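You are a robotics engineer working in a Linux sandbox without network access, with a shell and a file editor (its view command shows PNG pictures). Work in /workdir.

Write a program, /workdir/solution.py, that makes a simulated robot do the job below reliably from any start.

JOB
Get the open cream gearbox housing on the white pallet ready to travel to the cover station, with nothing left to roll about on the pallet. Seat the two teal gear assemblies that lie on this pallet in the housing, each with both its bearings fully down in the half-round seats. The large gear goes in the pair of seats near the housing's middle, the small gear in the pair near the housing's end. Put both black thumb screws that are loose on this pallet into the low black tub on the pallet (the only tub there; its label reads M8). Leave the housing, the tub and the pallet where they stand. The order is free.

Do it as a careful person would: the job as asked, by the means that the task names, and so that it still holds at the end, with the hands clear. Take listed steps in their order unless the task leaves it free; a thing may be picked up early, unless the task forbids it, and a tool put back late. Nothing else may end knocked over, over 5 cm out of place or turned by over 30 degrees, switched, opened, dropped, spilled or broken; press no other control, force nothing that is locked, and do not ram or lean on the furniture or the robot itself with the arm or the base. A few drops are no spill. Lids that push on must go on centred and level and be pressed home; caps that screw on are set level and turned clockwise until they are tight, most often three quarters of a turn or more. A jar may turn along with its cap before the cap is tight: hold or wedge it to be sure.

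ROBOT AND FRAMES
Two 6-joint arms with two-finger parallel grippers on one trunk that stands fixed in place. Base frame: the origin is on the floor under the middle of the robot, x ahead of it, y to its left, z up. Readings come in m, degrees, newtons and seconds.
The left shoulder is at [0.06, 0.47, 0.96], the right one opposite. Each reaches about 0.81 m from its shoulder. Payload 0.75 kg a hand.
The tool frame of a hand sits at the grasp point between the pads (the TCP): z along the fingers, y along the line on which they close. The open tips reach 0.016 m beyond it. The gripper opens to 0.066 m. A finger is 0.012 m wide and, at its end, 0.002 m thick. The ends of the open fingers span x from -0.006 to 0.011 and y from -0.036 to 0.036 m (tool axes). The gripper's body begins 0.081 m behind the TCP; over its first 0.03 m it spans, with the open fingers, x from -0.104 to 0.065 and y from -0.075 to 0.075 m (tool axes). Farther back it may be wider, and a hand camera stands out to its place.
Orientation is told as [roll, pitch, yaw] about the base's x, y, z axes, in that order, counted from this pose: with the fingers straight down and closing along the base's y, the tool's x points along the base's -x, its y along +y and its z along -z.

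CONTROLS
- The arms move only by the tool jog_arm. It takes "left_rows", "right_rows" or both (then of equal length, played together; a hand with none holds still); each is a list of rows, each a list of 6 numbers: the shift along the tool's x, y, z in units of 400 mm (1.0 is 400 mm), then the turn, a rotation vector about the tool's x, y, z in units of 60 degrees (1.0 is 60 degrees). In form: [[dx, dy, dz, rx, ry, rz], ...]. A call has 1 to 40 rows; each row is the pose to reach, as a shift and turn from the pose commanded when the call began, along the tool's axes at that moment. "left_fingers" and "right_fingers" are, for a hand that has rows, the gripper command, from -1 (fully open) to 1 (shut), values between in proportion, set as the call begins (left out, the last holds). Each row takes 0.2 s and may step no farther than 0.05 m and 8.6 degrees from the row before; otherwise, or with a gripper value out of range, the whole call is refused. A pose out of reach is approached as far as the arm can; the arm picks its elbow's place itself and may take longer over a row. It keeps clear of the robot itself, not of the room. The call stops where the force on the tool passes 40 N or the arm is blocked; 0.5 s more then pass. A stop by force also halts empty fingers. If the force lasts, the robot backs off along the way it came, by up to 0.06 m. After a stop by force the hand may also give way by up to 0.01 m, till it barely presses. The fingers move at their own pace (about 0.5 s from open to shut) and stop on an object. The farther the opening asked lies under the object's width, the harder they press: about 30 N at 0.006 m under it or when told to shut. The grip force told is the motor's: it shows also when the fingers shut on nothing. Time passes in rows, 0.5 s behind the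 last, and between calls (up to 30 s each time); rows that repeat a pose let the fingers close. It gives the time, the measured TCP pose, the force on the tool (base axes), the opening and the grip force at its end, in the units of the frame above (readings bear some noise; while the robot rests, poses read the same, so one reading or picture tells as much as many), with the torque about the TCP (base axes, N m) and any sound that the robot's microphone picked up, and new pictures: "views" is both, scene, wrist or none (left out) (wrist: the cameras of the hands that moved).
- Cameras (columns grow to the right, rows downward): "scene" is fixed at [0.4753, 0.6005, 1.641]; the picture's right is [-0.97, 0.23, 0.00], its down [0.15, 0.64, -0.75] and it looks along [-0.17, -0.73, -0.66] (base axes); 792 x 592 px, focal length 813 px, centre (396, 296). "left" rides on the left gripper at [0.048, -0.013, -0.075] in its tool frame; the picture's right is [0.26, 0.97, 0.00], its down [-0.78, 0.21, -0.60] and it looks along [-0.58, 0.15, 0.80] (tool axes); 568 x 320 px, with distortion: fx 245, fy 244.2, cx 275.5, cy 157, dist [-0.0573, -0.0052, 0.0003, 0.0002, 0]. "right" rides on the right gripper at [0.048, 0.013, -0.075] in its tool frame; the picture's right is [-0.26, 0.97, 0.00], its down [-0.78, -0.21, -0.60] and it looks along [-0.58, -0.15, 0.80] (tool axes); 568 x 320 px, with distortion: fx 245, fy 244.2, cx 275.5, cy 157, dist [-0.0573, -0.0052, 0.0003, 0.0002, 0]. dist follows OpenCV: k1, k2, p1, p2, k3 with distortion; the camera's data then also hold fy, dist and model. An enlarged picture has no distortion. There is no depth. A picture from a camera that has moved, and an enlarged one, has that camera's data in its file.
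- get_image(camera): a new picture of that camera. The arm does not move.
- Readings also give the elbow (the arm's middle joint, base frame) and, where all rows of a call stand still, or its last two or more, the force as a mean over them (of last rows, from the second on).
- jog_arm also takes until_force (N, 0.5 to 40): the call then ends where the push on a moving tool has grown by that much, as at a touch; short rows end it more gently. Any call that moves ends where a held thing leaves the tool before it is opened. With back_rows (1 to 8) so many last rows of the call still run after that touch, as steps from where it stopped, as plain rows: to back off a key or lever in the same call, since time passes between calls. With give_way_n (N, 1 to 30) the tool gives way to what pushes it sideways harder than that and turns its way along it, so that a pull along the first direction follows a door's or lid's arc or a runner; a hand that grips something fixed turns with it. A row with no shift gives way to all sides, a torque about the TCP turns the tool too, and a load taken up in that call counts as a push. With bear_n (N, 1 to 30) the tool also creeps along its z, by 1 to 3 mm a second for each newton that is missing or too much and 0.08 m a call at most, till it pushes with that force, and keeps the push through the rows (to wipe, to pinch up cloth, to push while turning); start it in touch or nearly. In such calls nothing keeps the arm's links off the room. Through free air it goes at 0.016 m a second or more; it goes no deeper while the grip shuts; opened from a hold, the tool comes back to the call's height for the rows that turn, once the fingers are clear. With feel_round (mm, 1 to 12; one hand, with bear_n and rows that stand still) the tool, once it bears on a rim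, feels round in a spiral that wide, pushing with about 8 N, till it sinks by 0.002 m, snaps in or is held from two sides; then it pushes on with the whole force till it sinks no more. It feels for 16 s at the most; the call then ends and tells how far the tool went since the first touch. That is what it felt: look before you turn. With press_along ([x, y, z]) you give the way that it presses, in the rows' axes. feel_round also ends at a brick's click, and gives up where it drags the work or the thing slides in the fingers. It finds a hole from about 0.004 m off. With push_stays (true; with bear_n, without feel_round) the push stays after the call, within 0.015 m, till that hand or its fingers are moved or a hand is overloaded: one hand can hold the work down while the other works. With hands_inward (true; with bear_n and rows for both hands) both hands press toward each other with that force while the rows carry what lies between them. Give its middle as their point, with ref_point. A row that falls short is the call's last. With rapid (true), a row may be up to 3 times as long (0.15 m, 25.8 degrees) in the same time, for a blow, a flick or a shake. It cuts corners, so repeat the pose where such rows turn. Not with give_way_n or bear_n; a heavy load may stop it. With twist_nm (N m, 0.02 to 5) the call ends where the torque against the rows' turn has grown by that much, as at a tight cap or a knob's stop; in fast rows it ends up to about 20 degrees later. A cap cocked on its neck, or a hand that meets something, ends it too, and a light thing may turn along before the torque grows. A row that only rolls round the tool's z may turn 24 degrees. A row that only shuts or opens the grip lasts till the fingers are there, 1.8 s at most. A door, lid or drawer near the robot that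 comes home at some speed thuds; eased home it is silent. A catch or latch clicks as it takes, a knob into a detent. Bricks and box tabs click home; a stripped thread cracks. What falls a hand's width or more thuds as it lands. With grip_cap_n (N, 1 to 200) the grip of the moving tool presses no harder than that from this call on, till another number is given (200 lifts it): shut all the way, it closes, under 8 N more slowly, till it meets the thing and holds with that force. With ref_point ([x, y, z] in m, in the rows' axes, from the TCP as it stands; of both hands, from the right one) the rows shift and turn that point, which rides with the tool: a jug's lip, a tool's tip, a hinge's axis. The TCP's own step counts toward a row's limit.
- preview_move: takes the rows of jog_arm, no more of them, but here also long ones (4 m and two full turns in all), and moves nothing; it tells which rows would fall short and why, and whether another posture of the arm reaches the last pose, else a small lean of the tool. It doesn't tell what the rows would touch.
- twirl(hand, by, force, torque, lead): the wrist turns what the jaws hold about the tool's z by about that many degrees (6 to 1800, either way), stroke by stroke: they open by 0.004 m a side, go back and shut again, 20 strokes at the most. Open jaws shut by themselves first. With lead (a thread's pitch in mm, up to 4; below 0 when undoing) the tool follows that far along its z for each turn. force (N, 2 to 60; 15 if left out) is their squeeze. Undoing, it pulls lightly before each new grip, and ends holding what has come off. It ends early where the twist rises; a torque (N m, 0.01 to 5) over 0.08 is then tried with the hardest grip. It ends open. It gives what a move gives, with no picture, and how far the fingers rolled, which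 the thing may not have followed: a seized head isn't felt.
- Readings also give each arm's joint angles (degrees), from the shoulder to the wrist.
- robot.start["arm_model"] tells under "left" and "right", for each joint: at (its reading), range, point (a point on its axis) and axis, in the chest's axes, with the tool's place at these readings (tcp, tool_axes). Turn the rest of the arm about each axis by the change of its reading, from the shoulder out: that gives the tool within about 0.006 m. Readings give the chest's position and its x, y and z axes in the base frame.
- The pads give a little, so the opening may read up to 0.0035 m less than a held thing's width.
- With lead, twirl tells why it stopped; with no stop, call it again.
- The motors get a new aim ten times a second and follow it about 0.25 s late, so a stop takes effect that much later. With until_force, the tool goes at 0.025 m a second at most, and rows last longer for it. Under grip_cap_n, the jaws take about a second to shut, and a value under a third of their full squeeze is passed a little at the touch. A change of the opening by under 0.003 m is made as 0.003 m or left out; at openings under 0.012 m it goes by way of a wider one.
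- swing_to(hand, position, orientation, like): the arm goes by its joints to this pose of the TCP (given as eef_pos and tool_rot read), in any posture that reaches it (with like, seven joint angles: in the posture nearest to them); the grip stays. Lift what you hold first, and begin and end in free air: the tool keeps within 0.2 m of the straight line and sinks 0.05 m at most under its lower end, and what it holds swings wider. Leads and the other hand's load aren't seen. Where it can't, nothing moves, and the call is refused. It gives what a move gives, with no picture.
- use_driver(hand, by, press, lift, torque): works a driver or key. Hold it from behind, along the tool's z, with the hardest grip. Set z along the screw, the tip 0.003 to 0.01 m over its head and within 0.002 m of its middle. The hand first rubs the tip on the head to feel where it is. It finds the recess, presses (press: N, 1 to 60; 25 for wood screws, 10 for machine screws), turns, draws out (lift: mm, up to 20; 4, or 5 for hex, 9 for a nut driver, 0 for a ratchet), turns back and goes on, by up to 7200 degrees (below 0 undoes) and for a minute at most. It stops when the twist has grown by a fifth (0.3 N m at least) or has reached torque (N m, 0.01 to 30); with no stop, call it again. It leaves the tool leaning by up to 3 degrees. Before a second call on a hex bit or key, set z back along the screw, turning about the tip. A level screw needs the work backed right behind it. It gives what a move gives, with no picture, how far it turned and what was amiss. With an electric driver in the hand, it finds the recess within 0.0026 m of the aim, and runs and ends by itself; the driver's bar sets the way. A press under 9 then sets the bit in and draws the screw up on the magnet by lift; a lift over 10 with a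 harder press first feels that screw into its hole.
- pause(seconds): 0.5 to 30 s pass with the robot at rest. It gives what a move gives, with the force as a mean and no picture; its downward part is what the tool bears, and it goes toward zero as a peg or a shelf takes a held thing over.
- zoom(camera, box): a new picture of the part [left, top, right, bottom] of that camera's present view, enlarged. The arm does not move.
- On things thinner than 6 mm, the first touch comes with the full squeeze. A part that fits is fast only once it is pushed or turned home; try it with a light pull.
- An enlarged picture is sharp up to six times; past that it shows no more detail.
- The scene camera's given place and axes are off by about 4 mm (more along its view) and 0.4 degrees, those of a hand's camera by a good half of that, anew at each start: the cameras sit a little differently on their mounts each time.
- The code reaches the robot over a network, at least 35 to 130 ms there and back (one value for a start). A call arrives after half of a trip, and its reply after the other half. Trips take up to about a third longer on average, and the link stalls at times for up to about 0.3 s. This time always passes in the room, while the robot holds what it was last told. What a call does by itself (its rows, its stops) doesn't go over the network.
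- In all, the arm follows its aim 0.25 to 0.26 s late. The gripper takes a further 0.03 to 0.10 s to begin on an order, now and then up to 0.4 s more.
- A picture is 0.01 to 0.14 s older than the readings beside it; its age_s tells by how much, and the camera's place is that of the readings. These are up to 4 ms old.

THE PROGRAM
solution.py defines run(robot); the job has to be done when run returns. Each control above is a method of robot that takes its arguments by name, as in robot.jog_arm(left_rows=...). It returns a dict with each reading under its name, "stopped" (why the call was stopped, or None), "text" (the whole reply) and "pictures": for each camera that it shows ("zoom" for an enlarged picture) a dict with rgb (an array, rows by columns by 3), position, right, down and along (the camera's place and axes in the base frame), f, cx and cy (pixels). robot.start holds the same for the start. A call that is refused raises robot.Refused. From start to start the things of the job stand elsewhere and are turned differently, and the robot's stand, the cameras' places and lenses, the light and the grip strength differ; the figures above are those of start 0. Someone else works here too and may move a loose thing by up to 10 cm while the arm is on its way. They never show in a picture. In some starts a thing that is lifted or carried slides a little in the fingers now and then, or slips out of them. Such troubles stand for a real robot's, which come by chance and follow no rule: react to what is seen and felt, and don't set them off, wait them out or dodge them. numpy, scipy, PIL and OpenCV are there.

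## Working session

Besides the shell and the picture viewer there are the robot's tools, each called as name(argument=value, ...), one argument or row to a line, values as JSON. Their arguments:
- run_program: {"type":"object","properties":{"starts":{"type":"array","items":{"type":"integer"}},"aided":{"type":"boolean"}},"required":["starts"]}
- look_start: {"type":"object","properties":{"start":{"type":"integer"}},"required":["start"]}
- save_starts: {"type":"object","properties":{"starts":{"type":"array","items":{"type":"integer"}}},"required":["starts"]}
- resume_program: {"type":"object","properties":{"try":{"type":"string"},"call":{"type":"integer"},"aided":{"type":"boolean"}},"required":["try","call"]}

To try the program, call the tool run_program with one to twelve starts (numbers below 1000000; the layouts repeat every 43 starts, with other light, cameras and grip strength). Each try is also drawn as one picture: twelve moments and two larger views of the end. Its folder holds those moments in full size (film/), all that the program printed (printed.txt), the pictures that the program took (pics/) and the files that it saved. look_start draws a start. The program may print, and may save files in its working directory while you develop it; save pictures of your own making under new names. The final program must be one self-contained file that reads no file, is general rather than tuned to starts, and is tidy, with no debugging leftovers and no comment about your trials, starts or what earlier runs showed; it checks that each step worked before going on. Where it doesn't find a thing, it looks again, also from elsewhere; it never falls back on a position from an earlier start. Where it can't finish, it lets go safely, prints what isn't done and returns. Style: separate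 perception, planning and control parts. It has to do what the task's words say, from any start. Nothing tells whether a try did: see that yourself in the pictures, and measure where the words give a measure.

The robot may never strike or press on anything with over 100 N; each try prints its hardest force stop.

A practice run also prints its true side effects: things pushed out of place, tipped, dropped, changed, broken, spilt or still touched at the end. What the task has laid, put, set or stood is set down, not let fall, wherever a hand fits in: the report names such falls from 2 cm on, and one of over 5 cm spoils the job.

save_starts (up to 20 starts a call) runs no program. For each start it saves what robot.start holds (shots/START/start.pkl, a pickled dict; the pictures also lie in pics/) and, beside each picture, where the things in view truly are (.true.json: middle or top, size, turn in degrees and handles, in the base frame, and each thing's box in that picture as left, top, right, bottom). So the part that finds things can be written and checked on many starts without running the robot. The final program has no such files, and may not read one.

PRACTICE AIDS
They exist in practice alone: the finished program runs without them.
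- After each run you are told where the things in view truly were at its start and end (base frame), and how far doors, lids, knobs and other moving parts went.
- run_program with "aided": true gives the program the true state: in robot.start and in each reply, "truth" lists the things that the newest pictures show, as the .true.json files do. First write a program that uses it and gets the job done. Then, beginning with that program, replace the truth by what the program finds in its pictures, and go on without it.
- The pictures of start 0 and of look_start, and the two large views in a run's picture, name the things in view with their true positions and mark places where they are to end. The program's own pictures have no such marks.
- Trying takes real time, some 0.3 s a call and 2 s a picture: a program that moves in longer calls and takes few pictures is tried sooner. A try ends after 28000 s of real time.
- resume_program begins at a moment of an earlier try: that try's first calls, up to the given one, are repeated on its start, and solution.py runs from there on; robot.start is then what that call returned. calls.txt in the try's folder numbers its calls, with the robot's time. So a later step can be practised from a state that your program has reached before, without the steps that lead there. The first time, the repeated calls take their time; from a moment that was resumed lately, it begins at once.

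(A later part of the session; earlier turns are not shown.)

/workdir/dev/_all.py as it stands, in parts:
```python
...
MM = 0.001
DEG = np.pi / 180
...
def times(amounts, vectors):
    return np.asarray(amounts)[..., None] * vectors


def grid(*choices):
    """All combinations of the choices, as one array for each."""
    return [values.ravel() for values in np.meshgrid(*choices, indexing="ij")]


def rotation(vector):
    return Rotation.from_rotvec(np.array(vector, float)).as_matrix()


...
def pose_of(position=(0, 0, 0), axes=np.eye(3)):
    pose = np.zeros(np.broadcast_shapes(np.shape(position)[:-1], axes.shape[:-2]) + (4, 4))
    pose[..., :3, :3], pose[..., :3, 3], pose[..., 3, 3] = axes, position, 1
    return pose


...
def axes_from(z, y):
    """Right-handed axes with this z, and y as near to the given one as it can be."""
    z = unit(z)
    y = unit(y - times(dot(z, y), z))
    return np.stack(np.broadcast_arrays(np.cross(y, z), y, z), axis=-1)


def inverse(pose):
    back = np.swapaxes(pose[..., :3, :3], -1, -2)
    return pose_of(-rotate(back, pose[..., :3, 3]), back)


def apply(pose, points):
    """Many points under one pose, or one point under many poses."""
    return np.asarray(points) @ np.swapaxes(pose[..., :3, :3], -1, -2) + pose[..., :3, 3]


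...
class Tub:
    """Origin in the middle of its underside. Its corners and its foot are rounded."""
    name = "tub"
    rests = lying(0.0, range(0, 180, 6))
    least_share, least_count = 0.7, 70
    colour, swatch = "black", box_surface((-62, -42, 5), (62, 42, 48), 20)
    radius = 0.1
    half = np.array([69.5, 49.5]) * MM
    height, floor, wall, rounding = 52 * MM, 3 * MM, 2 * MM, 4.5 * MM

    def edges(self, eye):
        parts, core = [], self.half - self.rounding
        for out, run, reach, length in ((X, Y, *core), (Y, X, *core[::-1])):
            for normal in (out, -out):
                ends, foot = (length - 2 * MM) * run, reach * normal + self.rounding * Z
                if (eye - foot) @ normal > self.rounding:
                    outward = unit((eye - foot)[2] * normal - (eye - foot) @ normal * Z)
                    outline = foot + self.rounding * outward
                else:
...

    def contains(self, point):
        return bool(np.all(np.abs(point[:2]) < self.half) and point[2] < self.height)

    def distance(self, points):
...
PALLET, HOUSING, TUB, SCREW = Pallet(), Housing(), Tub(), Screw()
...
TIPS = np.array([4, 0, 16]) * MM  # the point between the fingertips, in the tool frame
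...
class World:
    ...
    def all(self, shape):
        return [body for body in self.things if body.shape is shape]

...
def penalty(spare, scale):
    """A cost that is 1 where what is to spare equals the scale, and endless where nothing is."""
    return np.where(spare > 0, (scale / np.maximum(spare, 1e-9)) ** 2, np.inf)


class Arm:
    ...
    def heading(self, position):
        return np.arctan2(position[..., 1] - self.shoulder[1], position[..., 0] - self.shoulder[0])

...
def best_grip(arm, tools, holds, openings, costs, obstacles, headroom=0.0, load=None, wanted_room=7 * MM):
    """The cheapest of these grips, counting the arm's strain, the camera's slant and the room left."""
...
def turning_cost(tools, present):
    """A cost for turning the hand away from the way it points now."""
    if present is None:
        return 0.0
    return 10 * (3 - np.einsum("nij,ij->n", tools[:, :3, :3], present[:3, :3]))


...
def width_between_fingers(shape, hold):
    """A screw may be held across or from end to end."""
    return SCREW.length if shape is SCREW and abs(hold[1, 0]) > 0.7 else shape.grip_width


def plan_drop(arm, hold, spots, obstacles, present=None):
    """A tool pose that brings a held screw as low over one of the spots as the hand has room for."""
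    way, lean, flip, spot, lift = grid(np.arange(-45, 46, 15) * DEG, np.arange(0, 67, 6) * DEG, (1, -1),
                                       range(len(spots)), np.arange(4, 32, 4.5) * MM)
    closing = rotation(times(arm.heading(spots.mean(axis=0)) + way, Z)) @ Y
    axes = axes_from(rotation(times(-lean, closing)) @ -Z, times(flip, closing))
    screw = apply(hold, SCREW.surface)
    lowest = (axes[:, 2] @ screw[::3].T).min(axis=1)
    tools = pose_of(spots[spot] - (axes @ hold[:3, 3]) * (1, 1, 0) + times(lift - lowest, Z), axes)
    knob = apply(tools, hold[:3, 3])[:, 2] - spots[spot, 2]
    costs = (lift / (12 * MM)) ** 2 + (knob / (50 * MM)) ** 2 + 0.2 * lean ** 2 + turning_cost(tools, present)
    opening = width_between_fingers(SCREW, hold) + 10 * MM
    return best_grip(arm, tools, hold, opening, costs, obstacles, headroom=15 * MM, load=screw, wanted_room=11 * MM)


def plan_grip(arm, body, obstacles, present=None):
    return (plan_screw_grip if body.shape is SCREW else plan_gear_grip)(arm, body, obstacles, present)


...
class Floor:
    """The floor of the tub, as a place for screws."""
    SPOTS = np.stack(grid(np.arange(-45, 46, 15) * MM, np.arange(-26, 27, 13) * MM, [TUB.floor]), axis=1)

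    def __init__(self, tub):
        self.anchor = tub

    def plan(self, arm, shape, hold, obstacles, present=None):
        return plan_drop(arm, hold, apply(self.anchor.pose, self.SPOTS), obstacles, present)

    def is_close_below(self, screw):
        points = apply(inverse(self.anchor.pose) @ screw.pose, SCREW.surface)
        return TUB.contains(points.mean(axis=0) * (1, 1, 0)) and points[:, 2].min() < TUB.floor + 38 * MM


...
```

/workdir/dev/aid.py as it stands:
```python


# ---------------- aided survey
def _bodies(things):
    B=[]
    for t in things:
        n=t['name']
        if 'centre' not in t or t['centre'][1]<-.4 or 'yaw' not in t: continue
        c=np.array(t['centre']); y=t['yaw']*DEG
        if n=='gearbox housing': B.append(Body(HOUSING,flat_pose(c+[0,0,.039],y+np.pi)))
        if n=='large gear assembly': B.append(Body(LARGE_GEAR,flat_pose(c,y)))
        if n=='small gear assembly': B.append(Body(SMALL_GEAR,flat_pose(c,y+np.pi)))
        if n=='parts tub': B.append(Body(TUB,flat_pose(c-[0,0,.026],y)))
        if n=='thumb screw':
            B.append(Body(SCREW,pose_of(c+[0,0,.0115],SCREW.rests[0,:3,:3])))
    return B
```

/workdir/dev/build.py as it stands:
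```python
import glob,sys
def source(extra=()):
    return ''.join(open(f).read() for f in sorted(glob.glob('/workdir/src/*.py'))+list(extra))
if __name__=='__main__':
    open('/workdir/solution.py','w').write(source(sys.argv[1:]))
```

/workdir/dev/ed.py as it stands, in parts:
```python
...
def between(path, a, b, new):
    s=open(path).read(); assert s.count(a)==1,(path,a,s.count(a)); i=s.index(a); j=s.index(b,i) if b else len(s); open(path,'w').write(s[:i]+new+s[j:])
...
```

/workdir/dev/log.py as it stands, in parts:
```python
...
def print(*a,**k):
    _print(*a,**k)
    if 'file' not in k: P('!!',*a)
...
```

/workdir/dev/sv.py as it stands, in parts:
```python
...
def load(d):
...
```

```bash
cd /workdir && sed -n 209,320p src/b_shapes.py; cat src/a_geometry.py | sed -n 1,119p; cat dev/x1.py dev/fall.py
```

```text
class Spindle:
    """A row of cylinders along x, each given as start, end, radius and rounding in mm, and its look."""
    LOOKS = {"teal": (TEAL, 1), "dark": (LIGHT, -1), "metal": (LIGHT, 0)}

    def __init__(self, name, cylinders, grip_width, step):
        self.name, self.grip_width, self.step = name, grip_width * MM, step * MM
        self.cylinders = [(*np.array(sizes) * MM, look) for *sizes, look in cylinders]
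        self.radius = max(np.hypot(max(-a, b), r) for a, b, r, *_ in self.cylinders)
        _, _, girth, _, self.colour = self.cylinders[0]
        self.swatch = arc_edge(0 * X, Y, Z, max(girth - 4 * MM, 0.8 * girth), 2 * np.pi, 0, girth / 4).point
        self.surface = np.vstack([arc_edge(x * X, Y, Z, r, 2 * np.pi, 0, max(r / 4, 3 * MM)).point
                                  for a, b, r, *_ in self.cylinders for x in np.linspace(a, b, 2 + int((b - a) / 0.01))])

    def edges(self, eye):
        """The outline as seen from the eye."""
        off_axis = max(np.hypot(eye[1], eye[2]), 1e-6)
        parts = []
        for start, end, radius, rounding, look in self.cylinders:
            if look is None:
                continue
            channel, sign = self.LOOKS[look]
            for side in (-1, 1) if off_axis > radius else ():
                angle = np.arctan2(eye[2], eye[1]) + side * np.arccos(radius / off_axis)
                out = np.array([0, np.cos(angle), np.sin(angle)])
                parts.append(line_edge((start + MM) * X + radius * out, (end - MM) * X + radius * out, -out, sign, channel, 0.6 * self.step))
            for x, normal in ((start, -X), (end, X)):
                if self.distance(x * X + MM * normal + radius * Y) < 0:
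                    continue
                rim = arc_edge(x * X - rounding * normal, Y, Z, radius - rounding - 2 * MM * (look == "teal"), 2 * np.pi, sign, self.step)
                side_on, end_on = dot(rim.point - eye, rim.inward), dot(eye - rim.point, normal)
                out = unit(times(np.abs(side_on), normal) - times(np.abs(end_on), rim.inward))
                parts.append(Edges.make(rim.point + rounding * out, rim.tangent, -out, channel, sign)[side_on * end_on < 0])
        return Edges.join(parts)

    def distance(self, points):
        x, r = points[..., 0], np.hypot(points[..., 1], points[..., 2])
        return np.minimum.reduce([extruded(r - radius + rounding, np.abs(x - (a + b) / 2) - (b - a) / 2 + rounding) - rounding
                                  for a, b, radius, rounding, _ in self.cylinders])


class Gear(Spindle):
    """Origin in the middle of the wheel; the long end of the shaft points along x."""
    least_share, least_count = 0.52, 70
    span = 44 * MM  # from the middle to the middle of a bearing
    odd_spread = 15  # how far in height, mm, it may be from the odd resting pose it is found in

    def __init__(self, name, mass, wheel_radius, wheel_width, hub_radius, short_end, grip_radii):
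        discs = [(-wheel_width / 2, wheel_width / 2, wheel_radius, 0, "teal"), (-51, -37, 23.5, 1, "metal"), (37, 51, 23.5, 1, "metal")]
        shaft = [(-37, 37, hub_radius, 0, "dark"), (-short_end, -51, 6.85, 0.5, "dark"), (51, 88.5, 6.85, 0.5, "dark")]
        super().__init__(name, discs + shaft, wheel_width, 2.5)
        self.mass, self.discs = mass, Spindle(name, discs, wheel_width, 2.5)
        self.grip_radii = np.array(grip_radii) * MM  # how far from the axis the fingertips may take the wheel
        self.rests = lying(wheel_radius * MM, range(0, 360, 8))
        self.odd_rests = np.vstack([lying(height * MM, range(0, 360, 8), pitch) for pitch in (-16, 0, 16)
                                    for height in (wheel_radius, 85, 78 + wheel_radius)])

    def edges(self, eye):
        """The outline, and the rims of the bearings' black seals, which lie a little deeper than their faces."""
        parts = [super().edges(eye)]
        for x, way in ((-51, -1), (-37, 1), (37, -1), (51, 1)):
            sight = unit(eye - x * MM * X)
            if way * sight[0] > 0.2:
                parts.append(arc_edge((x * X + 0.9 * sight * (0, 1, 1) / abs(sight[0])) * MM, Y, Z, 19.6 * MM, 2 * np.pi, -1, self.step))
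        return Edges.join(parts)


class Screw(Spindle):
    """Origin in the middle of the knob; x points away from the shank."""
    least_share, least_count = 0.7, 40
    span, mass, odd_spread = 14 * MM, 0.0, 1.5
    length, middle = 34 * MM, -11.5 * MM * X
    rests = lying(28.5 * MM, [0], -90)
    odd_rests = np.vstack([lying(9 * MM, range(0, 360, 20), -5), lying(5.5 * MM, [0], 90)])

    def __init__(self):
        super().__init__("thumb screw", [(-5.5, 5.5, 9, 0.7, "dark"), (-11.5, -5.5, 5.5, 0, None), (-28.5, -11.5, 3, 0.5, "metal")], 18, 1.5)


PALLET, HOUSING, TUB, SCREW = Pallet(), Housing(), Tub(), Screw()
LARGE_GEAR, SMALL_GEAR = Gear("large gear", 0.3, 46, 24, 14.1, 66, (23, 28, 33)), Gear("small gear", 0.17, 24, 27, 12, 59, (16.5,))
GEARS = LARGE_GEAR, SMALL_GEAR


class Convex:
    """A convex solid given by its corners."""

    def __init__(self, corners):
        self.corners = np.asarray(corners, float)
        self.planes = ConvexHull(self.corners).equations
        self.radius = norm(self.corners).max()

    def distance(self, points):
        return (points @ self.planes[:, :3].T + self.planes[:, 3]).max(axis=-1)


class Body:
    """A shape at a pose."""

    def __init__(self, shape, pose):
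        self.shape, self.pose = shape, pose

    @property
    def position(self):
        return self.pose[:3, 3]

    def distance(self, points):
        return self.shape.distance((points - self.position) @ self.pose[:3, :3])

    def nudge(self, change):
        self.pose = changed(self.pose, change)


"""Seat two gear assemblies in the gearbox housing and put two thumb screws into the tub.

Parts: geometry, shapes, perception, planning, control, and the job itself.
Lengths are in metres; a pose is a 4 x 4 matrix.
"""
import collections
import functools
import itertools

import cv2
import numpy as np
from scipy.linalg import block_diag
from scipy.spatial import ConvexHull
from scipy.spatial.transform import Rotation

# ======================================================================================
# Geometry: these take single vectors and poses as well as stacks of them
# ======================================================================================

MM = 0.001
DEG = np.pi / 180
X, Y, Z = np.eye(3)


def norm(v):
    return np.linalg.norm(v, axis=-1)


def unit(v):
    return np.asarray(v, float) / np.maximum(norm(v), 1e-12)[..., None]


def dot(a, b):
    return np.sum(a * b, axis=-1)


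def times(amounts, vectors):
    return np.asarray(amounts)[..., None] * vectors


def grid(*choices):
    """All combinations of the choices, as one array for each."""
    return [values.ravel() for values in np.meshgrid(*choices, indexing="ij")]


def rotation(vector):
    return Rotation.from_rotvec(np.array(vector, float)).as_matrix()


def rotate(matrix, vector):
    return (matrix @ np.asarray(vector)[..., None])[..., 0]


def pose_of(position=(0, 0, 0), axes=np.eye(3)):
    pose = np.zeros(np.broadcast_shapes(np.shape(position)[:-1], axes.shape[:-2]) + (4, 4))
    pose[..., :3, :3], pose[..., :3, 3], pose[..., 3, 3] = axes, position, 1
    return pose


def flat_pose(position, yaw):
    return pose_of(position, rotation(times(yaw, Z)))


def yaw_of(pose):
    return np.arctan2(pose[..., 1, 0], pose[..., 0, 0])


def axes_from(z, y):
    """Right-handed axes with this z, and y as near to the given one as it can be."""
    z = unit(z)
    y = unit(y - times(dot(z, y), z))
    return np.stack(np.broadcast_arrays(np.cross(y, z), y, z), axis=-1)


def inverse(pose):
    back = np.swapaxes(pose[..., :3, :3], -1, -2)
    return pose_of(-rotate(back, pose[..., :3, 3]), back)


def apply(pose, points):
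    """Many points under one pose, or one point under many poses."""
    return np.asarray(points) @ np.swapaxes(pose[..., :3, :3], -1, -2) + pose[..., :3, 3]


def shifted(pose, shift):
    return pose_of(pose[..., :3, 3] + shift, pose[..., :3, :3])


def turned(pose, vector, pivot=None):
    """The pose turned by a rotation vector about a point (left out: about its own origin)."""
    pivot = pose[..., :3, 3] if pivot is None else pivot
    turn = rotation(vector)
    return pose_of(pivot + rotate(turn, pose[..., :3, 3] - pivot), turn @ pose[..., :3, :3])


def difference(start, end):
    """Shift and rotation vector, six numbers, that take one pose to another."""
    return np.append(end[:3, 3] - start[:3, 3], Rotation.from_matrix(end[:3, :3] @ start[:3, :3].T).as_rotvec())


def remoteness(start, end):
    """The distance between two poses, a turn counting as the way that it moves the hand."""
    change = difference(start, end)
    return np.hypot(norm(change[:3]), 0.2 * norm(change[3:]))


def changed(pose, change, pivot=None):
    return shifted(turned(pose, change[..., 3:], pivot), change[..., :3])


def carry_over(lever):
    """The matrix that turns a small shift and turn at one point into those at a point this far from it."""
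    return np.block([[np.eye(3), np.cross(lever, np.eye(3))], [np.zeros((3, 3)), np.eye(3)]])


def turn_onto(a, b):
    """The shortest rotation vector that takes direction a to direction b."""
    axis = np.cross(unit(a), unit(b))
    return times(np.arctan2(norm(axis), dot(unit(a), unit(b))), unit(axis))
# drop study: free fall and room for standing and fallen screws
from v4 import *
rng=np.random.default_rng(3); rows=[]; t0=time.time()
def report(k,b,others,B,kind):
    T=[]
    for a in ARMS.values():
        g=plan_grip(a,b,others); r=g and Floor(B['tub']).plan(a,SCREW,g.hold,others)
        if r: T.append((g.cost+r.cost,a,g,r))
    if not T: rows.append((kind,99,99,99,0,0,0)); return
    c,a,g,r=min(T,key=lambda t:t[0])
    free=apply(r.tool@r.hold,SCREW.surface)[:,2].min()-.923; com=apply(r.tool@r.hold,-8*MM*X)[2]-.923-.008
    room=min(clearance(apply(r.tool,finger_points(r.opening)),others,0),clearance(apply(r.tool,HAND_SURFACE),others))
    rows.append((kind,c,free*1000,com*1000,room*1000,a.spare(r.tool)*1000,np.degrees(np.arccos(-r.tool[2,2]))))
for k in range(32):
    B,pal=layout(k); others=[v for kk,v in B.items() if kk!='screws']
    if len(others)<4: continue
    for b in B['screws']: report(k,b,others,B,0)
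for k,b,others,room,B,pal in cases(range(32),2):
    if room>.015:
        report(k,b,others,B,1); report(k,Body(SCREW,shifted(SCREW.odd_rests[-1],b.position*(1,1,0))),others,B,2)
rows=np.array(rows)
for kind in range(3):
    r=rows[(rows[:,0]==kind)&(rows[:,1]<30)]; print(['standing','lying','upside'][kind],len(r),'of',(rows[:,0]==kind).sum(),'free>20:',(r[:,2]>20).sum())
    for i,n in enumerate(['cost','free','com','room','spare','lean']): print('   ',n,np.percentile(r[:,i+1],[0,10,50,75,90,100]).round(1),end='')
    print()
print(time.time()-t0)
import glob,sys,re,pickle,numpy as np
sys.path.insert(0,'/workdir/dev'); import build
exec(build.source())
np.set_printoptions(precision=0,suppress=True,linewidth=200)
for d in sorted(sum((glob.glob('/workdir/runs/'+p+'_*') for p in sys.argv[1:]),[])):
    L=open(d+'/log.txt').read().split('\n'); REC,_=pickle.load(open(d+'/rec.pkl','rb')); R={r['n']:r for r in REC}; out=[]
    for i,l in enumerate(L):
        if l.startswith('== put thumb'):
            blk=[]
            for m in L[i+1:]:
                if m.startswith(('==','find','scene')): break
                blk.append(m)
            rest=[m for m in blk if m.startswith('  rest')]
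            if not rest: continue
            k=blk.index(rest[-1]) if blk.count(rest[-1])==1 else len(blk)-1-blk[::-1].index(rest[-1])
            n=int([m for m in blk if m.startswith('look')][-1].split()[1]); hold=R[n]['load'][1]
            v=[float(x) for x in re.findall(r'-?\d+\.\d*',rest[-1])]
            mv=[m for m in blk[k:] if m.startswith('  mv')]; g=float(mv[0].split()[-1]); mv=[m for m in mv if float(m.split()[-1])<g+1]
            dz=float(re.findall(r'-?\d+\.\d*',mv[-1])[2])
            axes=rotation(np.array(v[1:4])*DEG); a=np.degrees(np.arccos(-hold[2,0]))
            out.append('%s c%.1f lean%.0f hold%3.0f z%.0f%+.0f sp%s'%(l.split()[4][0],v[0],np.linalg.norm(v[1:3]),a,v[7]-923,dz,rest[-1].split('sp')[1].split()[0]))
    print(d[-11:].replace('start',''),' | '.join(out))
```

```bash
cd /workdir && cp -r src /tmp/src_027 && cat > /tmp/e.py <<'E'
import sys; sys.path.insert(0,'/workdir/dev'); from ed import *
between(D,'def plan_drop(','def plan_grip(','''def plan_drop(arm, hold, tub, obstacles, present=None):
    """A tool pose that brings a held screw as low into the tub as the hand has room for, well within the walls."""
    spots = apply(tub.pose, TUB.spots)
    way, lean, flip, spot, lift = grid(np.arange(-45, 46, 15) * DEG, np.arange(0, 67, 6) * DEG, (1, -1),
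                                       range(len(spots)), np.arange(4, 32, 4.5) * MM)
    closing = rotation(times(arm.heading(tub.position) + way, Z)) @ Y
    axes = axes_from(rotation(times(-lean, closing)) @ -Z, times(flip, closing))
    screw, opening = apply(hold, SCREW.surface), width_between_fingers(SCREW, hold) + 10 * MM
    lowest = (axes[:, 2] @ screw[::3].T).min(axis=1)
    tools = pose_of(spots[spot] - (axes @ hold[:3, 3]) * (1, 1, 0) + times(lift - lowest, Z), axes)
    knob = apply(tools, hold[:3, 3])[:, 2] - spots[spot, 2]
    ends = np.vstack([apply(hold, SCREW.ends), TIPS + np.outer((-1, 1), opening / 2 * Y)])
    inset = np.min([TUB.inset(apply(inverse(tub.pose), apply(tools, end))) for end in ends], axis=0)
    costs = (lift / (12 * MM)) ** 2 + (knob / (50 * MM)) ** 2 + 0.2 * lean ** 2 + penalty(inset - 3 * MM, 7 * MM) + turning_cost(tools, present)
    return best_grip(arm, tools, hold, opening, costs, obstacles, headroom=15 * MM, load=screw, wanted_room=11 * MM)


''')
sub(D,'''    SPOTS = np.stack(grid(np.arange(-45, 46, 15) * MM, np.arange(-26, 27, 13) * MM, [TUB.floor]), axis=1)
''','')
sub(D,'plan_drop(arm, hold, apply(self.anchor.pose, self.SPOTS), obstacles, present)','plan_drop(arm, hold, self.anchor, obstacles, present)')
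sub(D,"return TUB.contains(points.mean(axis=0) * (1, 1, 0)) and points[:, 2].min() < TUB.floor + 38 * MM","return TUB.inset(points.mean(axis=0)) > 5 * MM and points[:, 2].min() < TUB.floor + 38 * MM")
sub(B,'''    height, floor, wall, rounding = 52 * MM, 3 * MM, 2 * MM, 4.5 * MM
''','''    height, floor, wall, rounding = 52 * MM, 3 * MM, 2 * MM, 4.5 * MM
    spots = np.stack(grid(np.arange(-45, 46, 15) * MM, np.arange(-26, 27, 13) * MM, [floor]), axis=1)
''')
sub(B,'''    def contains(self, point):
        return bool(np.all(np.abs(point[:2]) < self.half) and point[2] < self.height)
''','''    def inset(self, points):
        """How far within the walls the points are, seen from above."""
        return (self.half - self.wall - np.abs(points[..., :2])).min(axis=-1)

    def contains(self, point):
        return bool(self.inset(point) > -self.wall and point[2] < self.height)
''')
sub(B,"    length, middle = 34 * MM, -11.5 * MM * X\n","    length, middle, ends = 34 * MM, -11.5 * MM * X, np.outer((-28.5, 5.5), MM * X)\n")
E
sed -i 's/rows.append((kind,99,99,99,0,0,0))/rows.append((kind,99,99,99,0,0,0,0))/; s/np.degrees(np.arccos(-r.tool\[2,2\]))))/np.degrees(np.arccos(-r.tool[2,2])),1000*(TUB.half-TUB.wall-np.abs(apply(inverse(B["tub"].pose)@r.tool@r.hold,SCREW.surface)[:,:2])).min()))/; s/,.lean.\])/,"lean","inset"])/' dev/x1.py
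cd dev && (python x1.py > /tmp/x1_before.txt 2>&1 &) ; sleep 20; cd .. && python /tmp/e.py && cd dev && timeout 560 python x1.py > /tmp/x1_after.txt 2>&1; cat /tmp/x1_before.txt /tmp/x1_after.txt
```

```text
standing 64 of 64 free>20: 16
    cost [ 2.9  3.3  5.   8.3 11.4 23.7]    free [ 3.5  8.   8.5 18.4 26.1 30.4]    com [15.7 20.5 21.2 30.7 38.4 42.8]    room [ 3.2  6.9  9.6 11.3 13.  15.4]    spare [17.3 20.9 30.7 36.8 40.9 52.4]    lean [24.  30.  36.  43.5 48.  60. ]    inset [ 9.9 23.3 25.2 37.7 38.4 38.6]
lying 24 of 25 free>20: 10
    cost [ 5.2  7.6 10.8 13.5 18.9 22.1]    free [ 7.5  8.1 13.  25.7 30.  30.8]    com [ 8.8 16.5 25.5 29.9 37.8 43.5]    room [ 4.2  6.3  8.   9.8 11.5 13.2]    spare [15.4 21.7 25.8 29.4 31.2 39.7]    lean [24.  30.  42.  48.  52.2 60. ]    inset [11.3 12.5 24.3 26.2 37.3 38.3]
upside 24 of 25 free>20: 10
    cost [ 6.3  7.3  9.7 14.4 15.9 22.3]    free [ 4.   5.1 17.1 27.4 30.9 31. ]    com [11.2 13.  24.7 31.8 35.9 39.1]    room [ 4.5  6.2  7.5  8.6  9.6 10.1]    spare [16.6 18.3 24.6 28.1 31.9 33.8]    lean [24.  31.8 42.  42.  52.2 54. ]    inset [11.1 11.5 24.4 27.  31.2 38.4]
284.66316390037537
```

```bash
cd /workdir && wc /tmp/x1_*.txt; ps aux | grep x1.py | head -3; sleep 30; wc /tmp/x1_*.txt; cat /tmp/x1_before.txt
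```

```text
  7 181 950 /tmp/x1_after.txt
  0   0   0 /tmp/x1_before.txt
  7 181 950 total
agent     7931  0.0  0.0   4320  2684 ?        S    19:37   0:00 grep x1.py
   7  181  950 /tmp/x1_after.txt
   7  182  949 /tmp/x1_before.txt
  14  363 1899 total
standing 64 of 64 free>20: 16
    cost [ 2.8  3.2  4.6  8.2 11.3 22.8]    free [ 4.   7.9  8.5 18.4 26.1 30.4]    com [16.6 19.8 21.1 30.7 38.4 42.8]    room [ 3.2  7.1  9.2 11.  13.  15.4]    spare [18.6 20.9 31.3 36.9 47.3 57.3]    lean [24.  30.  42.  43.5 48.  60. ]    inset [ 7.2 12.2 25.1 33.4 38.2 38.6]
lying 24 of 25 free>20: 9
    cost [ 5.1  7.2 10.7 13.  18.7 22. ]    free [ 7.5  8.  12.9 22.9 30.  30.8]    com [ 8.8 14.3 25.2 30.  37.8 43.5]    room [ 4.5  6.2  8.   9.8 11.5 13.2]    spare [15.4 19.6 26.  30.5 31.2 39.7]    lean [24.  27.6 42.  48.  48.  60. ]    inset [-7.  -3.3 24.  25.2 35.1 38.2]
upside 24 of 25 free>20: 10
    cost [ 6.3  7.   9.4 14.4 15.8 22.2]    free [ 4.   7.9 17.1 27.4 30.9 31. ]    com [11.2 15.4 24.7 31.8 35.9 39.1]    room [ 4.5  6.2  7.5  8.9  9.8 10.1]    spare [16.6 18.3 24.5 27.4 31.9 33.8]    lean [24.  31.8 42.  42.  52.2 54. ]    inset [11.  11.4 24.4 27.  31.2 38.4]
330.62927174568176
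```

```bash
cd /workdir && for s in 71 46; do echo "#### $s"; grep -E "^==|^!!|STOP|^scene" runs/027_start$s/log.txt | cut -c1-200; done
```

```text
#### 71
scene 0 t15 housi 0.95/534 [-0.2 -0.3 -0.3] missing ['thumb screw']
== take thumb screw right t36
== put thumb screw right t71
scene 10 t118 housi 0.95/533 [-0.4 -0.1 -0.3] | tub 0.91/187 [0.6 0.7 0.5] | large 0.79/293 [-0.  -0.2  0.1] | small 0.80/299 [-0.  -0.2 -0.2] | thumb 0.92/71 [ 0.  -0.  -0.1] missing []
== take thumb screw right t118
== put thumb screw right t151
scene 19 t185 housi 0.96/535 [-0.   0.  -0.2] | tub 0.89/184 [-0.1  0.2  0.3] | large 0.77/285 [-0.  -0.   0.1] | small 0.75/281 [ 0.1 -0.  -0.2] missing []
== take small gear left t185
== put small gear left t212
== set_down small gear left t217
scene 32 t252 housi 0.96/473 [-0.2  0.2 -0.1] | tub 0.90/186 [-0.5  0.3  0.3] | large 0.78/291 [ 0.  -0.7 -0. ] | small 0.66/195 [-0.7 -0.  -0. ] missing []
== take large gear left t252
== put large gear left t281
== set_down large gear left t294
scene 50 t361 housi 0.94/393 [ 0.1  0.7 -0.1] | tub 0.95/196 [ 1.  -0.7  0.3] | small 0.60/164 [-0.9  0.4 -0. ] | large 0.57/177 [ 0.  -0.3 -0. ] missing []
== take large gear left t361
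== put large gear left t390
== set_down large gear left t395
scene 63 t431 housi 0.93/380 [-0.1  0.4 -0.1] | tub 0.96/198 [1.  0.  0.3] | small 0.65/177 [-1.2  0.2  0. ] | large 0.57/178 [-0.2 -0.2 -0. ] missing []
!! Both gears are seated, and both screws are in the tub.
#### 46
scene 0 t13 housi 0.96/537 [-0.2 -0.4 -0.7] missing []
== take thumb screw right t13
== put thumb screw right t54
scene 9 t101 housi 0.96/535 [ 0.4 -0.1 -0.3] | tub 0.78/178 [-0.3  0.   0.1] | large 0.90/345 [-0.3 -0.   0.1] | small 0.84/283 [ 0.2  0.1 -0.1] | thumb 0.75/62 [-0.1 -0.2 -0.1] missing []
== take thumb screw right t101
!! Setback: the thumb screw is not where it was.
scene 13 t142 housi 0.94/528 [-0.  -0.  -0.2] | tub 0.89/203 [-0.  -0.1 -0.3] | large 0.88/339 [ 0.  -0.1 -0. ] | small 0.84/283 [ 0.   0.  -0.1] missing []
== take thumb screw right t142
== put thumb screw right t180
scene 22 t218 housi 0.95/529 [-0.2  0.2 -0.1] | tub 0.65/148 [1.8 0.3 0.1] | large 0.90/347 [ 0.1 -0.1  0.1] | small 0.84/282 [ 0.   0.  -0.1] missing []
== take small gear left t218
== put small gear left t247
== set_down small gear left t261
scene 48 t383 housi 0.94/462 [-1.7  0.7 -0.1] | tub 0.76/158 [-1.1 -0.9  0.1] | large 0.87/336 [ 0.8 -1.1 -0. ] | small 0.67/172 [-0.8  0.6 -0.1] missing []
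== take large gear left t383
== put large gear left t413
== set_down large gear left t423
scene 61 t459 housi 0.92/407 [-0.2  0.6 -0.1] | tub 0.70/160 [ 0.6 -0.1  0.2] | small 0.68/184 [ 0.3 -0.5  0. ] | large 0.57/178 [0.1 0.3 0.1] missing []
!! Both gears are seated, and both screws are in the tub.
```

```bash
cd /workdir && awk '/== put large gear left t281/,/^scene 50/' runs/027_start71/log.txt | cut -c1-210; echo; echo '######## 46';  awk '/== put small gear left t247/,/^scene 48/' runs/027_start46/log.txt | cut -c1-210
```

```text
== put large gear left t281
  rest 0.3 [-43.6   1.3   0.  137.6] [448.   21.1 997.7] sp68 [180.7 133.1  -4.8 181.6 119.8  -6.5]
  mv 14 miss [ 0.2 -0.5  6.7] 0.8deg |F|12 sp33 gap 23.6
look 39 t294 *large 0.65/140 [0.1 0.  0.1] | housi 0.82/163 [-0.3 -0.   0.1] | tub 1.00/92 [-1.6 -2.7 -2.6] | small 0.67/127 [ 0.5 -0.3 -0.9]  off [ 2.6 -3.7  5.3 -1.4  1.3  2.6]  0.7s
== set_down large gear left t294
  rest 0.3 [-43.3   0.7   0.  137.9] [448.   21.2 997.7] sp69 [18.5 22.2 80.4 18.5 22.6 79.8]
  mv  8 miss [0.6 0.1 7. ] 1.1deg |F| 8 sp51 gap 23.6
look 40 t299 *large 0.62/133 [0.2 0.1 0.3] | housi 0.84/145 [-0.3 -0.3 -0.3] | tub 0.98/59 [-0.3 -0.6 -0.1] | small 0.65/127 [ 0.7 -0.1 -0. ]  off [ 3.  -3.6  5.6 -1.3  1.3  2.8]  0.6s
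  rest 0.3 [-43.3   1.    0.  137.8] [447.9  21.2 997.7] sp69 [ 1.7 -0.6 48.6  1.7 -0.2 47.2]
  mv  3 miss [-1.7 -1.2  0.1] 0.8deg |F| 5 sp56 gap 23.6
  mv  1 miss [ 1.4  1.8 -1.5] 0.8deg |F| 4 sp57 gap 23.6
  mv  1 miss [ 1.2  0.2 -0.2] 0.3deg |F|12 sp57 gap 23.6
  mv  1 miss [-0.4 -0.  -0.8] 0.2deg |F| 2 sp57 gap 23.6
  settled [-0.4 -0.1 -1.8] (0.8, 2, 3)
  mv 20 miss [ 1.1 -0.1  1. ] 0.3deg |F| 8 sp64 gap 23.6
look 41 t310 *large 0.63/141 [0.1 0.5 0.3] | -housi 0.68/82 [0.1 0.6 0.5] | tub 0.82/36 [-0.9 -0.2  0. ] | small 0.64/121 [ 0.3 -3.5  0. ]  off [ 3.6 -3.5  5.4 -1.2  1.3  3. ]  0.8s
  bearings large [ 1.4  3.7 11.2  1.4  3.6 12.2] True
  mv  2 miss [ 1.4 -3.5 10. ] 1.6deg |F|25 sp66 gap 23.6
  mv  2 miss [ 1.8 -2.4 10.1] 1.7deg |F|22 sp69 gap 23.6
  mv  2 miss [ 2.3 -0.7  9.7] 1.4deg |F|27 sp72 gap 23.6
  settled [ 1.6 -0.2  9.7] (2, 2, 2.5)
look 42 t314 *large 0.69/157 [-0.7 -1.3 -0.1] | housi 0.85/99 [ 0.3 -0.2 -0.1] | tub 1.00/47 [-0.5  0.1  0.5] | small 0.67/139 [ 0.3 -4.6  0. ]  off [ 4.  -3.3  5.5 -1.2  1.5  2.9]  0.9s
  bearings large [ 1.2  2.3 10.1  1.2  2.2  9.5] False
  mv  4 miss [ 0.7  4.  -4.5] 1.8deg |F|24 sp57 gap 23.6
  mv  2 miss [-1.   0.1  0.3] 0.3deg |F| 7 sp57 gap 23.6
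look 43 t319 *large 0.63/148 [ 0.3 -0.1  0.7] | housi 0.83/131 [-0.3  0.4  0.1] | tub 0.98/60 [ 0.6  0.2 -0. ] | small 0.71/145 [ 0.2  0.9 -0.2]  off [ 3.4 -3.9  5.7 -1.3  1.5  2.8]  0.6s
  rest 0.3 [-44.8  -0.1   0.  138.8] [448.   13.6 997.7] sp73 [ 2.5  0.5 42.6  2.5  0.  41.4]
  mv  9 miss [-0.8  0.3 -3.8] 0.6deg |F|24 sp35 gap 23.6
look 44 t323 *large 0.65/151 [-0.3 -0.2 -0.4] | housi 0.74/143 [0.  0.  0.1] | tub 0.90/107 [-0.4  0.6  0.4] | small 0.58/137 [-0.2  0.1 -0.3]  off [ 3.4 -4.1  5.7 -1.3  1.5  2.7]  0.7s
  mv 10 miss [ -4.   -0.7 -15.4] 2.0deg |F|26 sp58 gap 23.6
look 45 t329 *large 0.65/148 [0.1 0.1 0.1] | housi 0.81/109 [-0.2 -0.2  0.1] | tub 1.00/49 [-0.3 -0.2  0.2] | small 0.66/144 [ 0.1 -0.2 -0.3]  off [ 3.7 -4.   5.7 -1.1  1.6  2.9]  0.6s
  rest 0.3 [-43.9  -0.7   0.  138.8] [447.9  13.6 997.7] sp72 [-3.8 -2.  23.3 -3.7 -1.2 26.7]
  mv  1 miss [ 0.  -0.2  2.7] 0.5deg |F|13 sp54 gap 23.6
  settled [ 0.  -0.8  2.8] (0.8, 2, 3)
  mv 25 miss [-3.2  0.6 -4.2] 0.8deg |F|12 sp66 gap 23.6
look 46 t339 *large 0.71/162 [-0.1  0.1 -0.6] | -housi 0.67/68 [-0.9  0.1  0.1] | tub 0.98/41 [-0.2 -0.3  0.4] | small 0.73/124 [-1.3  0.4  0.1]  off [ 4.1 -4.1  5.5 -1.   1.6  3. ]  0.8s
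  bearings large [-2.4 -0.5  4.1 -2.4  0.8  6.3] True
  mv  1 miss [-0.2 -0.2  2.5] 0.4deg |F| 7 sp68 gap 23.6
  settled [ 0.5 -0.4  2.4] (2, 2, 2.5)
look 47 t340 *large 0.68/157 [0.4 0.3 0.6] | housi 0.75/82 [-0.7  0.   0. ] | tub 1.00/43 [0.1 0.2 0.2] | small 0.71/121 [ 0.2 -0.9  0.1]  off [ 4.3 -3.9  5.4 -1.   1.6  3. ]  0.9s
  bearings large [ 2.1 -0.2  3.   2.1 -0.2  3.6] True
  mv  2 miss [1.7 0.4 1. ] 0.4deg |F|14 sp61 gap 35.6
  mv  6 miss [  1.6   0.4 -10.4] 0.7deg |F|21 sp64 gap 35.6
look 48 t347 housi 0.88/224 [-0.1 -0.   0.3] | tub 0.98/46 [0.4 0.  0.2] | small 0.63/116 [-0.  -0.3 -0. ] | large 0.56/136 [-2.  -0.7 -6.4]  off [ 4.6 -3.7  5.2 -1.2  1.7  2.9]  1.1s
  mv  8 miss [-1.3 -1.   2.2] 0.1deg |F| 6 sp41 gap 65.6
look 49 t351 housi 0.78/284 [-0.4  0.1 -0.1] | tub 1.00/73 [ 0.3  0.3 -0.1] | small 0.63/152 [ 0.1  0.3 -0.5] | large 0.57/120 [-0.3  0.2  0. ]  off [ 3.9 -4.   5.6 -1.4  1.7  2.6]  0.6s
  mv 31 miss [ 1.   0.8 -0.9] 0.3deg |F| 8 sp189 gap 65.6
  confirm [ 0.1  0.3  0.8  0.1 -0.2 -0. ] lag [-0.  -0.2 -0.7  0.1  0.   0.1] t360.7
find thumb screw  False 0.53/42 0.51/40 0.49/33  0.7s
find thumb screw fallen False 0.90/55 0.86/59 0.72/60  3.6s
scene 50 t361 housi 0.94/393 [ 0.1  0.7 -0.1] | tub 0.95/196 [ 1.  -0.7  0.3] | small 0.60/164 [-0.9  0.4 -0. ] | large 0.57/177 [ 0.  -0.3 -0. ] missing []

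######## 46
== put small gear left t247
  rest 7.4 [-57.9  -2.8   0.  -38.2] [503.3 -70.8 998.3] sp25 [-24.  246.8 -25.3 -23.9 243.1 -26.2]
  mv 39 miss [-1.2  1.1 -1.6] 0.7deg |F|13 sp65 gap 27.0
look 29 t261 *small 0.75/155 [ 0.3  1.3 -0.9] | housi 0.91/196 [1.  0.5 0.5] | tub 1.00/35 [-0.  -0.5  0.1]  off [ 3.9 -4.   1.7 -1.  -0.   2. ]  0.3s
== set_down small gear left t261
  rest 5.3 [-55.7  -4.    0.  -36.7] [503.3 -70.9 998.3] sp22 [-52.4  50.4  67.3 -52.5  52.9  67.7]
  mv  9 miss [-2.2  1.5  0.4] 0.7deg |F|23 sp25 gap 27.0
look 30 t265 *small 0.68/143 [-0.   0.  -0.1] | housi 0.88/115 [ 0.1 -0.3 -0.1] | tub 1.00/35 [ 0.1 -0.1  0. ]  off [ 3.  -4.6  2.5 -1.3  0.   1.9]  0.4s
  rest 4.3 [-55.9  -4.9   0.  -36.3] [503.3 -70.9 998.3] sp25 [-16.3  11.9  40.4 -16.3  12.9  41.4]
  mv  3 miss [ 0.5  0.3 -7.1] 0.9deg |F|36 sp14 gap 27.0
  mv  1 miss [-1.2  2.  -3.9] 1.1deg |F|16 sp13 gap 27.0
  mv  1 miss [-0.2  0.5  0.2] 0.4deg |F| 6 sp13 gap 27.0
  settled [-0.   0.3  0.1] (0.8, 2, 3)
  mv 22 miss [-0.4  0.4 13.1] 1.1deg |F| 5 sp22 gap 27.0
look 31 t276 *small 0.72/166 [ 0.  -0.4 -0.2] | housi 0.89/93 [-0.7  0.3  0.1]  off [ 3.1 -4.2  2.3 -1.2 -0.   1.9]  0.4s
  bearings small [-0.9  0.8 24.1 -0.7 -2.2 22. ] False
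  mv  3 miss [  1.    1.  -12.1] 0.9deg |F|10 sp19 gap 27.0
  mv  2 miss [-0.9 -0.7 -2.2] 0.5deg |F|17 sp17 gap 27.0
look 32 t280 *small 0.73/151 [0.2 0.1 0. ] | housi 0.87/104 [ 0.1 -0.   0.1] | tub 1.00/33 [0.3 0.1 0.1]  off [ 2.8 -4.6  2.6 -1.3  0.   1.8]  0.4s
  rest 5.2 [-57.4  -3.    0.  -37.9] [502.9 -70.7 998.3] sp24 [-3.6  0.7 39.7 -3.4 -2.1 37.7]
  mv  6 miss [ 2.6 -1.5 -7.4] 0.3deg |F|23 sp65 gap 27.0
look 33 t290 *small 0.72/174 [-0.6  1.5 -2.8] | housi 0.93/149 [-0.   0.1  0.1] | tub 0.97/35 [-0.   0.1 -0.1]  off [ 4.  -3.9  1.7 -1.   0.   2.1]  0.4s
  mv  9 miss [-1.4  1.9  5.6] 0.5deg |F|13 sp28 gap 27.0
look 34 t294 *small 0.72/173 [ 0.4  0.1 -0. ] | housi 0.85/107 [-0.2 -0.3  0.1] | tub 0.97/31 [ 0.1 -0.   0.1]  off [ 3.5 -4.1  2.  -1.1  0.1  2. ]  0.4s
  rest 4.8 [-58.1  -2.8   0.  -38.1] [503.  -70.6 998.3] sp24 [-15.7  13.9  43.7 -15.7  13.6  43.1]
  mv  4 miss [ 1.3 -0.  -2.8] 0.7deg |F|37 sp13 gap 27.0
  mv  1 miss [ 0.  -0.6 -2.2] 0.2deg |F|11 sp14 gap 27.0
  settled [ 0.2 -0.8 -2.9] (0.8, 2, 3)
  mv 18 miss [1.7 0.8 0.3] 0.8deg |F|26 sp18 gap 27.0
look 35 t304 *small 0.58/139 [-0.3 -0.2  0.3] | housi 0.84/87 [-0.8 -0.4 -0.3]  off [ 3.4 -4.1  2.1 -1.1  0.1  2. ]  0.4s
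  bearings small [ 1.8  0.8 11.3  1.8  0.7 11. ] True
  mv  2 miss [ 0.2 -0.4  1.1] 0.5deg |F|19 sp21 gap 27.0
  settled [ 0.7 -0.4  0.8] (2, 2, 2.5)
look 36 t306 -**small 0.48/111 [ 0.3 -7.4  4.5] | housi 0.82/99 [ 0.1 -0.2 -0. ]  off [ 3.6 -4.   1.8 -0.9  0.1  2.1]  1.3s
  mv  6 miss [1.2 0.4 3.4] 0.4deg |F|19 sp24 gap 27.0
look 37 t311 *small 0.73/158 [ 0.2  1.5 -1.4] | housi 0.85/91 [-2.   1.3 -0.3] | tub 1.00/31 [ 0.4 -0.1  0.1]  off [ 4.5 -4.8  2.4 -1.1 -0.   2.1]  0.4s
  rest 4.6 [-59.4  -2.9   0.  -38.5] [501.3 -71.  998.3] sp28 [-9.9 10.1 42.6 -9.9 10.4 42.5]
  mv  9 miss [ 1.  -1.3 -2.1] 0.0deg |F|16 sp68 gap 27.0
look 38 t319 *small 0.74/183 [-0.3 -1.1 -0. ] | housi 0.92/166 [-0.9  0.7  0.3] | tub 1.00/31 [ 0.8 -0.1  0.3]  off [ 6.2 -4.8  1.8 -0.8  0.1  2.3]  0.4s
  mv  9 miss [-2.   2.3  1.8] 0.5deg |F|22 sp29 gap 27.0
look 39 t323 *small 0.67/148 [ 0.2  1.8 -1.7] | housi 0.85/88 [-0.4  0.1 -0. ] | tub 1.00/28 [ 0.1 -0.3  0.2]  off [ 5.7 -5.2  1.9 -1.   0.1  2.2]  0.4s
  rest 4.1 [-59.7  -3.    0.  -38.4] [501.1 -71.  998.3] sp29 [-12.7  10.7  40.4 -12.7  10.7  40.9]
  mv  3 miss [-1.8  1.  -5.4] 1.2deg |F|32 sp21 gap 27.0
  mv  1 miss [ 2.4 -1.4  7.3] 1.3deg |F|19 sp19 gap 27.0
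  mv  1 miss [ 0.2  1.4 -1.1] 0.4deg |F|23 sp19 gap 27.0
  settled [ 0.2  1.3 -0.7] (0.8, 2, 3)
  mv 21 miss [ 1.2 -1.5  7.8] 1.0deg |F|14 sp23 gap 27.0
look 40 t332 *small 0.72/185 [-0.1 -0.3 -0. ] | housi 0.88/66 [-0.7  0.3 -0.1]  off [ 5.7 -5.   1.8 -0.9  0.1  2.2]  0.4s
  bearings small [ 0.9 -1.2 18.3  0.9 -2.5 17.1] False
  mv  3 miss [ 2.8 -0.2 -2.4] 0.2deg |F|20 sp17 gap 27.0
look 41 t335 *small 0.69/177 [-0. -0. -0.] | housi 0.87/77 [0.4 0.1 0.3] | tub 1.00/28 [ 0.  -0.4  0.1]  off [ 5.3 -5.4  2.  -1.1  0.1  2.1]  0.4s
  rest 4.8 [-57.7  -1.9   0.  -39.2] [500.7 -70.6 998.3] sp22 [ 0.3  0.4 38.5  0.3 -0.7 37.5]
  mv  6 miss [ 0.4 -0.1 -3.6] 0.4deg |F| 7 sp62 gap 27.0
look 42 t346 *small 0.71/186 [ 0.   1.1 -1.2] | housi 0.94/118 [0.5 0.5 0.3] | tub 1.00/32 [ 0.4  0.3 -0.1]  off [ 6.1 -5.4  1.6 -0.9  0.1  2.2]  0.4s
  mv  9 miss [-0.7 -0.7 -0.5] 0.5deg |F|14 sp25 gap 27.0
look 43 t349 *small 0.67/179 [-0.1 -0.1 -0.1] | housi 0.89/76 [ 0.1 -0.2 -0.2] | tub 1.00/28 [ 0. -0.  0.]  off [ 5.2 -5.6  2.  -1.1  0.1  2.1]  0.4s
  rest 4.7 [-61.1  -1.7   0.  -39.4] [500.7 -70.5 998.3] sp29 [-14.9  11.4  38.8 -14.9  10.7  39. ]
  mv  3 miss [ 1.1 -1.  -4.9] 0.5deg |F|33 sp20 gap 27.0
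  mv  1 miss [ 0.7 -0.9  1.9] 0.3deg |F|16 sp19 gap 27.0
  mv  1 miss [-0.2  1.3 -0.6] 0.3deg |F|12 sp19 gap 27.0
  settled [-0.2  1.  -1.9] (0.8, 2, 3)
  mv 20 miss [-1.1  0.6  0.3] 0.3deg |F|14 sp24 gap 27.0
look 44 t359 *small 0.63/167 [ 0.1 -0.1  0. ] | housi 0.89/76 [-1.5 -0.3 -0.2]  off [ 5.8 -5.   1.5 -0.8  0.2  2.2]  0.4s
  bearings small [ 0.1  0.7 10.7  0.1  1.1 10.8] True
  mv  2 miss [-1.8 -0.1 -0.5] 0.4deg |F|19 sp28 gap 27.0
  settled [-1.3  0.  -0.8] (2, 2, 2.5)
look 45 t360 *small 0.52/135 [-0.1 -0.1 -0.2] | housi 0.87/96 [-0.1  0.2 -0.1]  off [ 5.9 -4.8  1.2 -0.7  0.2  2.2]  0.4s
  bearings small [-1.8 -0.7  0.  -1.8 -0.4 -1.1] True
  mv  2 miss [-0.7  0.2 -3.7] 0.5deg |F| 9 sp26 gap 39.0
  mv  6 miss [-0.8  1.1 13.4] 1.0deg |F| 9 sp37 gap 39.0
look 46 t368 housi 0.95/76 [-0.3  0.2  0.2] | tub 1.00/31 [0.7 0.2 0.1] | small 0.67/121 [-0.1 -0.5  0.5]  off [ 6.4 -4.8  1.  -0.7  0.2  2.3]  0.5s
  mv  7 miss [ 3.1 -1.4 -3.6] 0.4deg |F|20 sp93 gap 66.0
look 47 t372 housi 0.94/146 [ 0.2 -0.2 -0. ] | tub 0.86/43 [-0.1  0.2 -0.2] | small 0.75/181 [0.4 0.5 0.4]  off [ 7.2 -4.3  0.6 -0.4  0.1  2.3]  0.4s
  mv 29 miss [ 0.4 -0.1  1.9] 0.3deg |F| 3 sp185 gap 66.0
  confirm [0.  0.  0.1 0.  0.  0. ] lag [ 0.1 -0.4 -0.5  0.2 -0.3 -0.2] t382.6
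find thumb screw  False 0.64/42 0.51/40 0.49/40  0.7s
find thumb screw fallen False 0.85/66 0.81/54 0.70/56  3.8s
scene 48 t383 housi 0.94/462 [-1.7  0.7 -0.1] | tub 0.76/158 [-1.1 -0.9  0.1] | large 0.87/336 [ 0.8 -1.1 -0. ] | small 0.67/172 [-0.8  0.6 -0.1] missing []
```

```bash
cd /workdir && cat > dev/wr.py <<'E'
import glob,sys,re,pickle,numpy as np
np.set_printoptions(precision=0,suppress=True,linewidth=200)
rows=[]
for d in sorted(sum((glob.glob('/workdir/runs/'+p+'_*') for p in sys.argv[1:]),[])):
    L=open(d+'/log.txt').read().split('\n'); _,M=pickle.load(open(d+'/rec.pkl','rb')); k=-1
    idx={}
    for i,l in enumerate(L):
        if l.startswith('  mv'): k+=1; idx[i]=k
    for i,l in enumerate(L):
        if l.startswith('  settled') and '(0.8, 2, 3)' in l and L[i+1].startswith('  mv'):
            m=M[idx[i+1]]; v=[float(x) for x in re.findall(r'-?\d+\.\d*',L[i+1])]
            nxt=[x for x in L[i+2:i+12] if x.startswith('  bearings')]
            ok1=L[i+3].startswith('  bearings') and 'True' in L[i+3]
            j=i+4
            while j<len(L) and not L[j].startswith('look'): j+=1
            ok2=ok1 and L[j+1].startswith('  bearings') and 'True' in L[j+1]
            rows.append((d[-11:].replace('start',''),m[8][:5],v[2],m[10][2],L[i+1].split('sp')[1].split()[0],ok1,ok2,L[i+3][17:60] if not ok1 else (L[j+1][17:60] if not ok2 else '')))
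print(len(rows),'first check failed',sum(not r[5] for r in rows),'second',sum(r[5] and not r[6] for r in rows))
for r in rows:
    if not r[6]: print(*r)
g=np.array([(r[2],r[3]) for r in rows if r[6]]); print(np.percentile(g,[0,10,50,90,100],axis=0).T)
E
python dev/wr.py 023 024 025 027
```

```text
76 first check failed 5 second 4
/023_6 large 1.3 1.4 63 True False [ 0.2  3.3 11.1  0.2  2.7 10.1] False
024_11 small 0.3 -1.4 51 True False [ 1.2  3.   9.3  1.2  2.8 10. ] False
024_18 small 8.2 3.8 41 False False [-1.8  3.1 16.8 -1.8  2.7 18.4] False
024_26 small 7.6 0.0 47 False False [ 4.1 -0.  17.4  4.1 -0.4 20.1] False
027_46 small 13.1 3.8 22 False False [-0.9  0.8 24.1 -0.7 -2.2 22. ] False
027_46 small 0.3 2.5 18 True False  0.4 3.4] 0.4deg |F|19 sp24 gap 27.0
027_46 small 7.8 1.9 23 False False [ 0.9 -1.2 18.3  0.9 -2.5 17.1] False
027_67 large 7.7 -2.6 66 False False [-1.2  1.5 15.4 -1.3  0.3 18.5] False
027_71 large 1.0 -2.2 64 True False [ 1.2  2.3 10.1  1.2  2.2  9.5] False
[[ -8.  -4.  -1.   2.   5.]
 [-11.  -9.  -3.   2.   6.]]
```

```bash
cd /workdir && python dev/build.py dev/log.py dev/aid.py && ls runs | grep -E "^02[3-7]" | sed 's/_start/ /' | awk '{print $2%43}' | sort -n | uniq -c | awk '{printf "%s:%s ", $2,$1}'; echo; ls runs | sed 's/_start/ /' | awk '{print $2}' | sort -n | uniq | tr '\n' ' '
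```

```text
2:1 3:1 5:2 6:1 8:2 9:1 10:2 11:1 12:1 14:1 15:1 16:2 17:1 18:1 19:1 20:2 21:2 22:1 23:1 24:2 25:1 26:1 27:2 28:2 29:2 30:1 31:1 
0 1 2 3 4 5 6 7 8 9 10 11 12 13 14 15 16 17 18 19 20 21 22 23 24 25 26 27 28 29 30 31 45 46 48 51 53 55 58 59 63 64 67 70 71 72 
```

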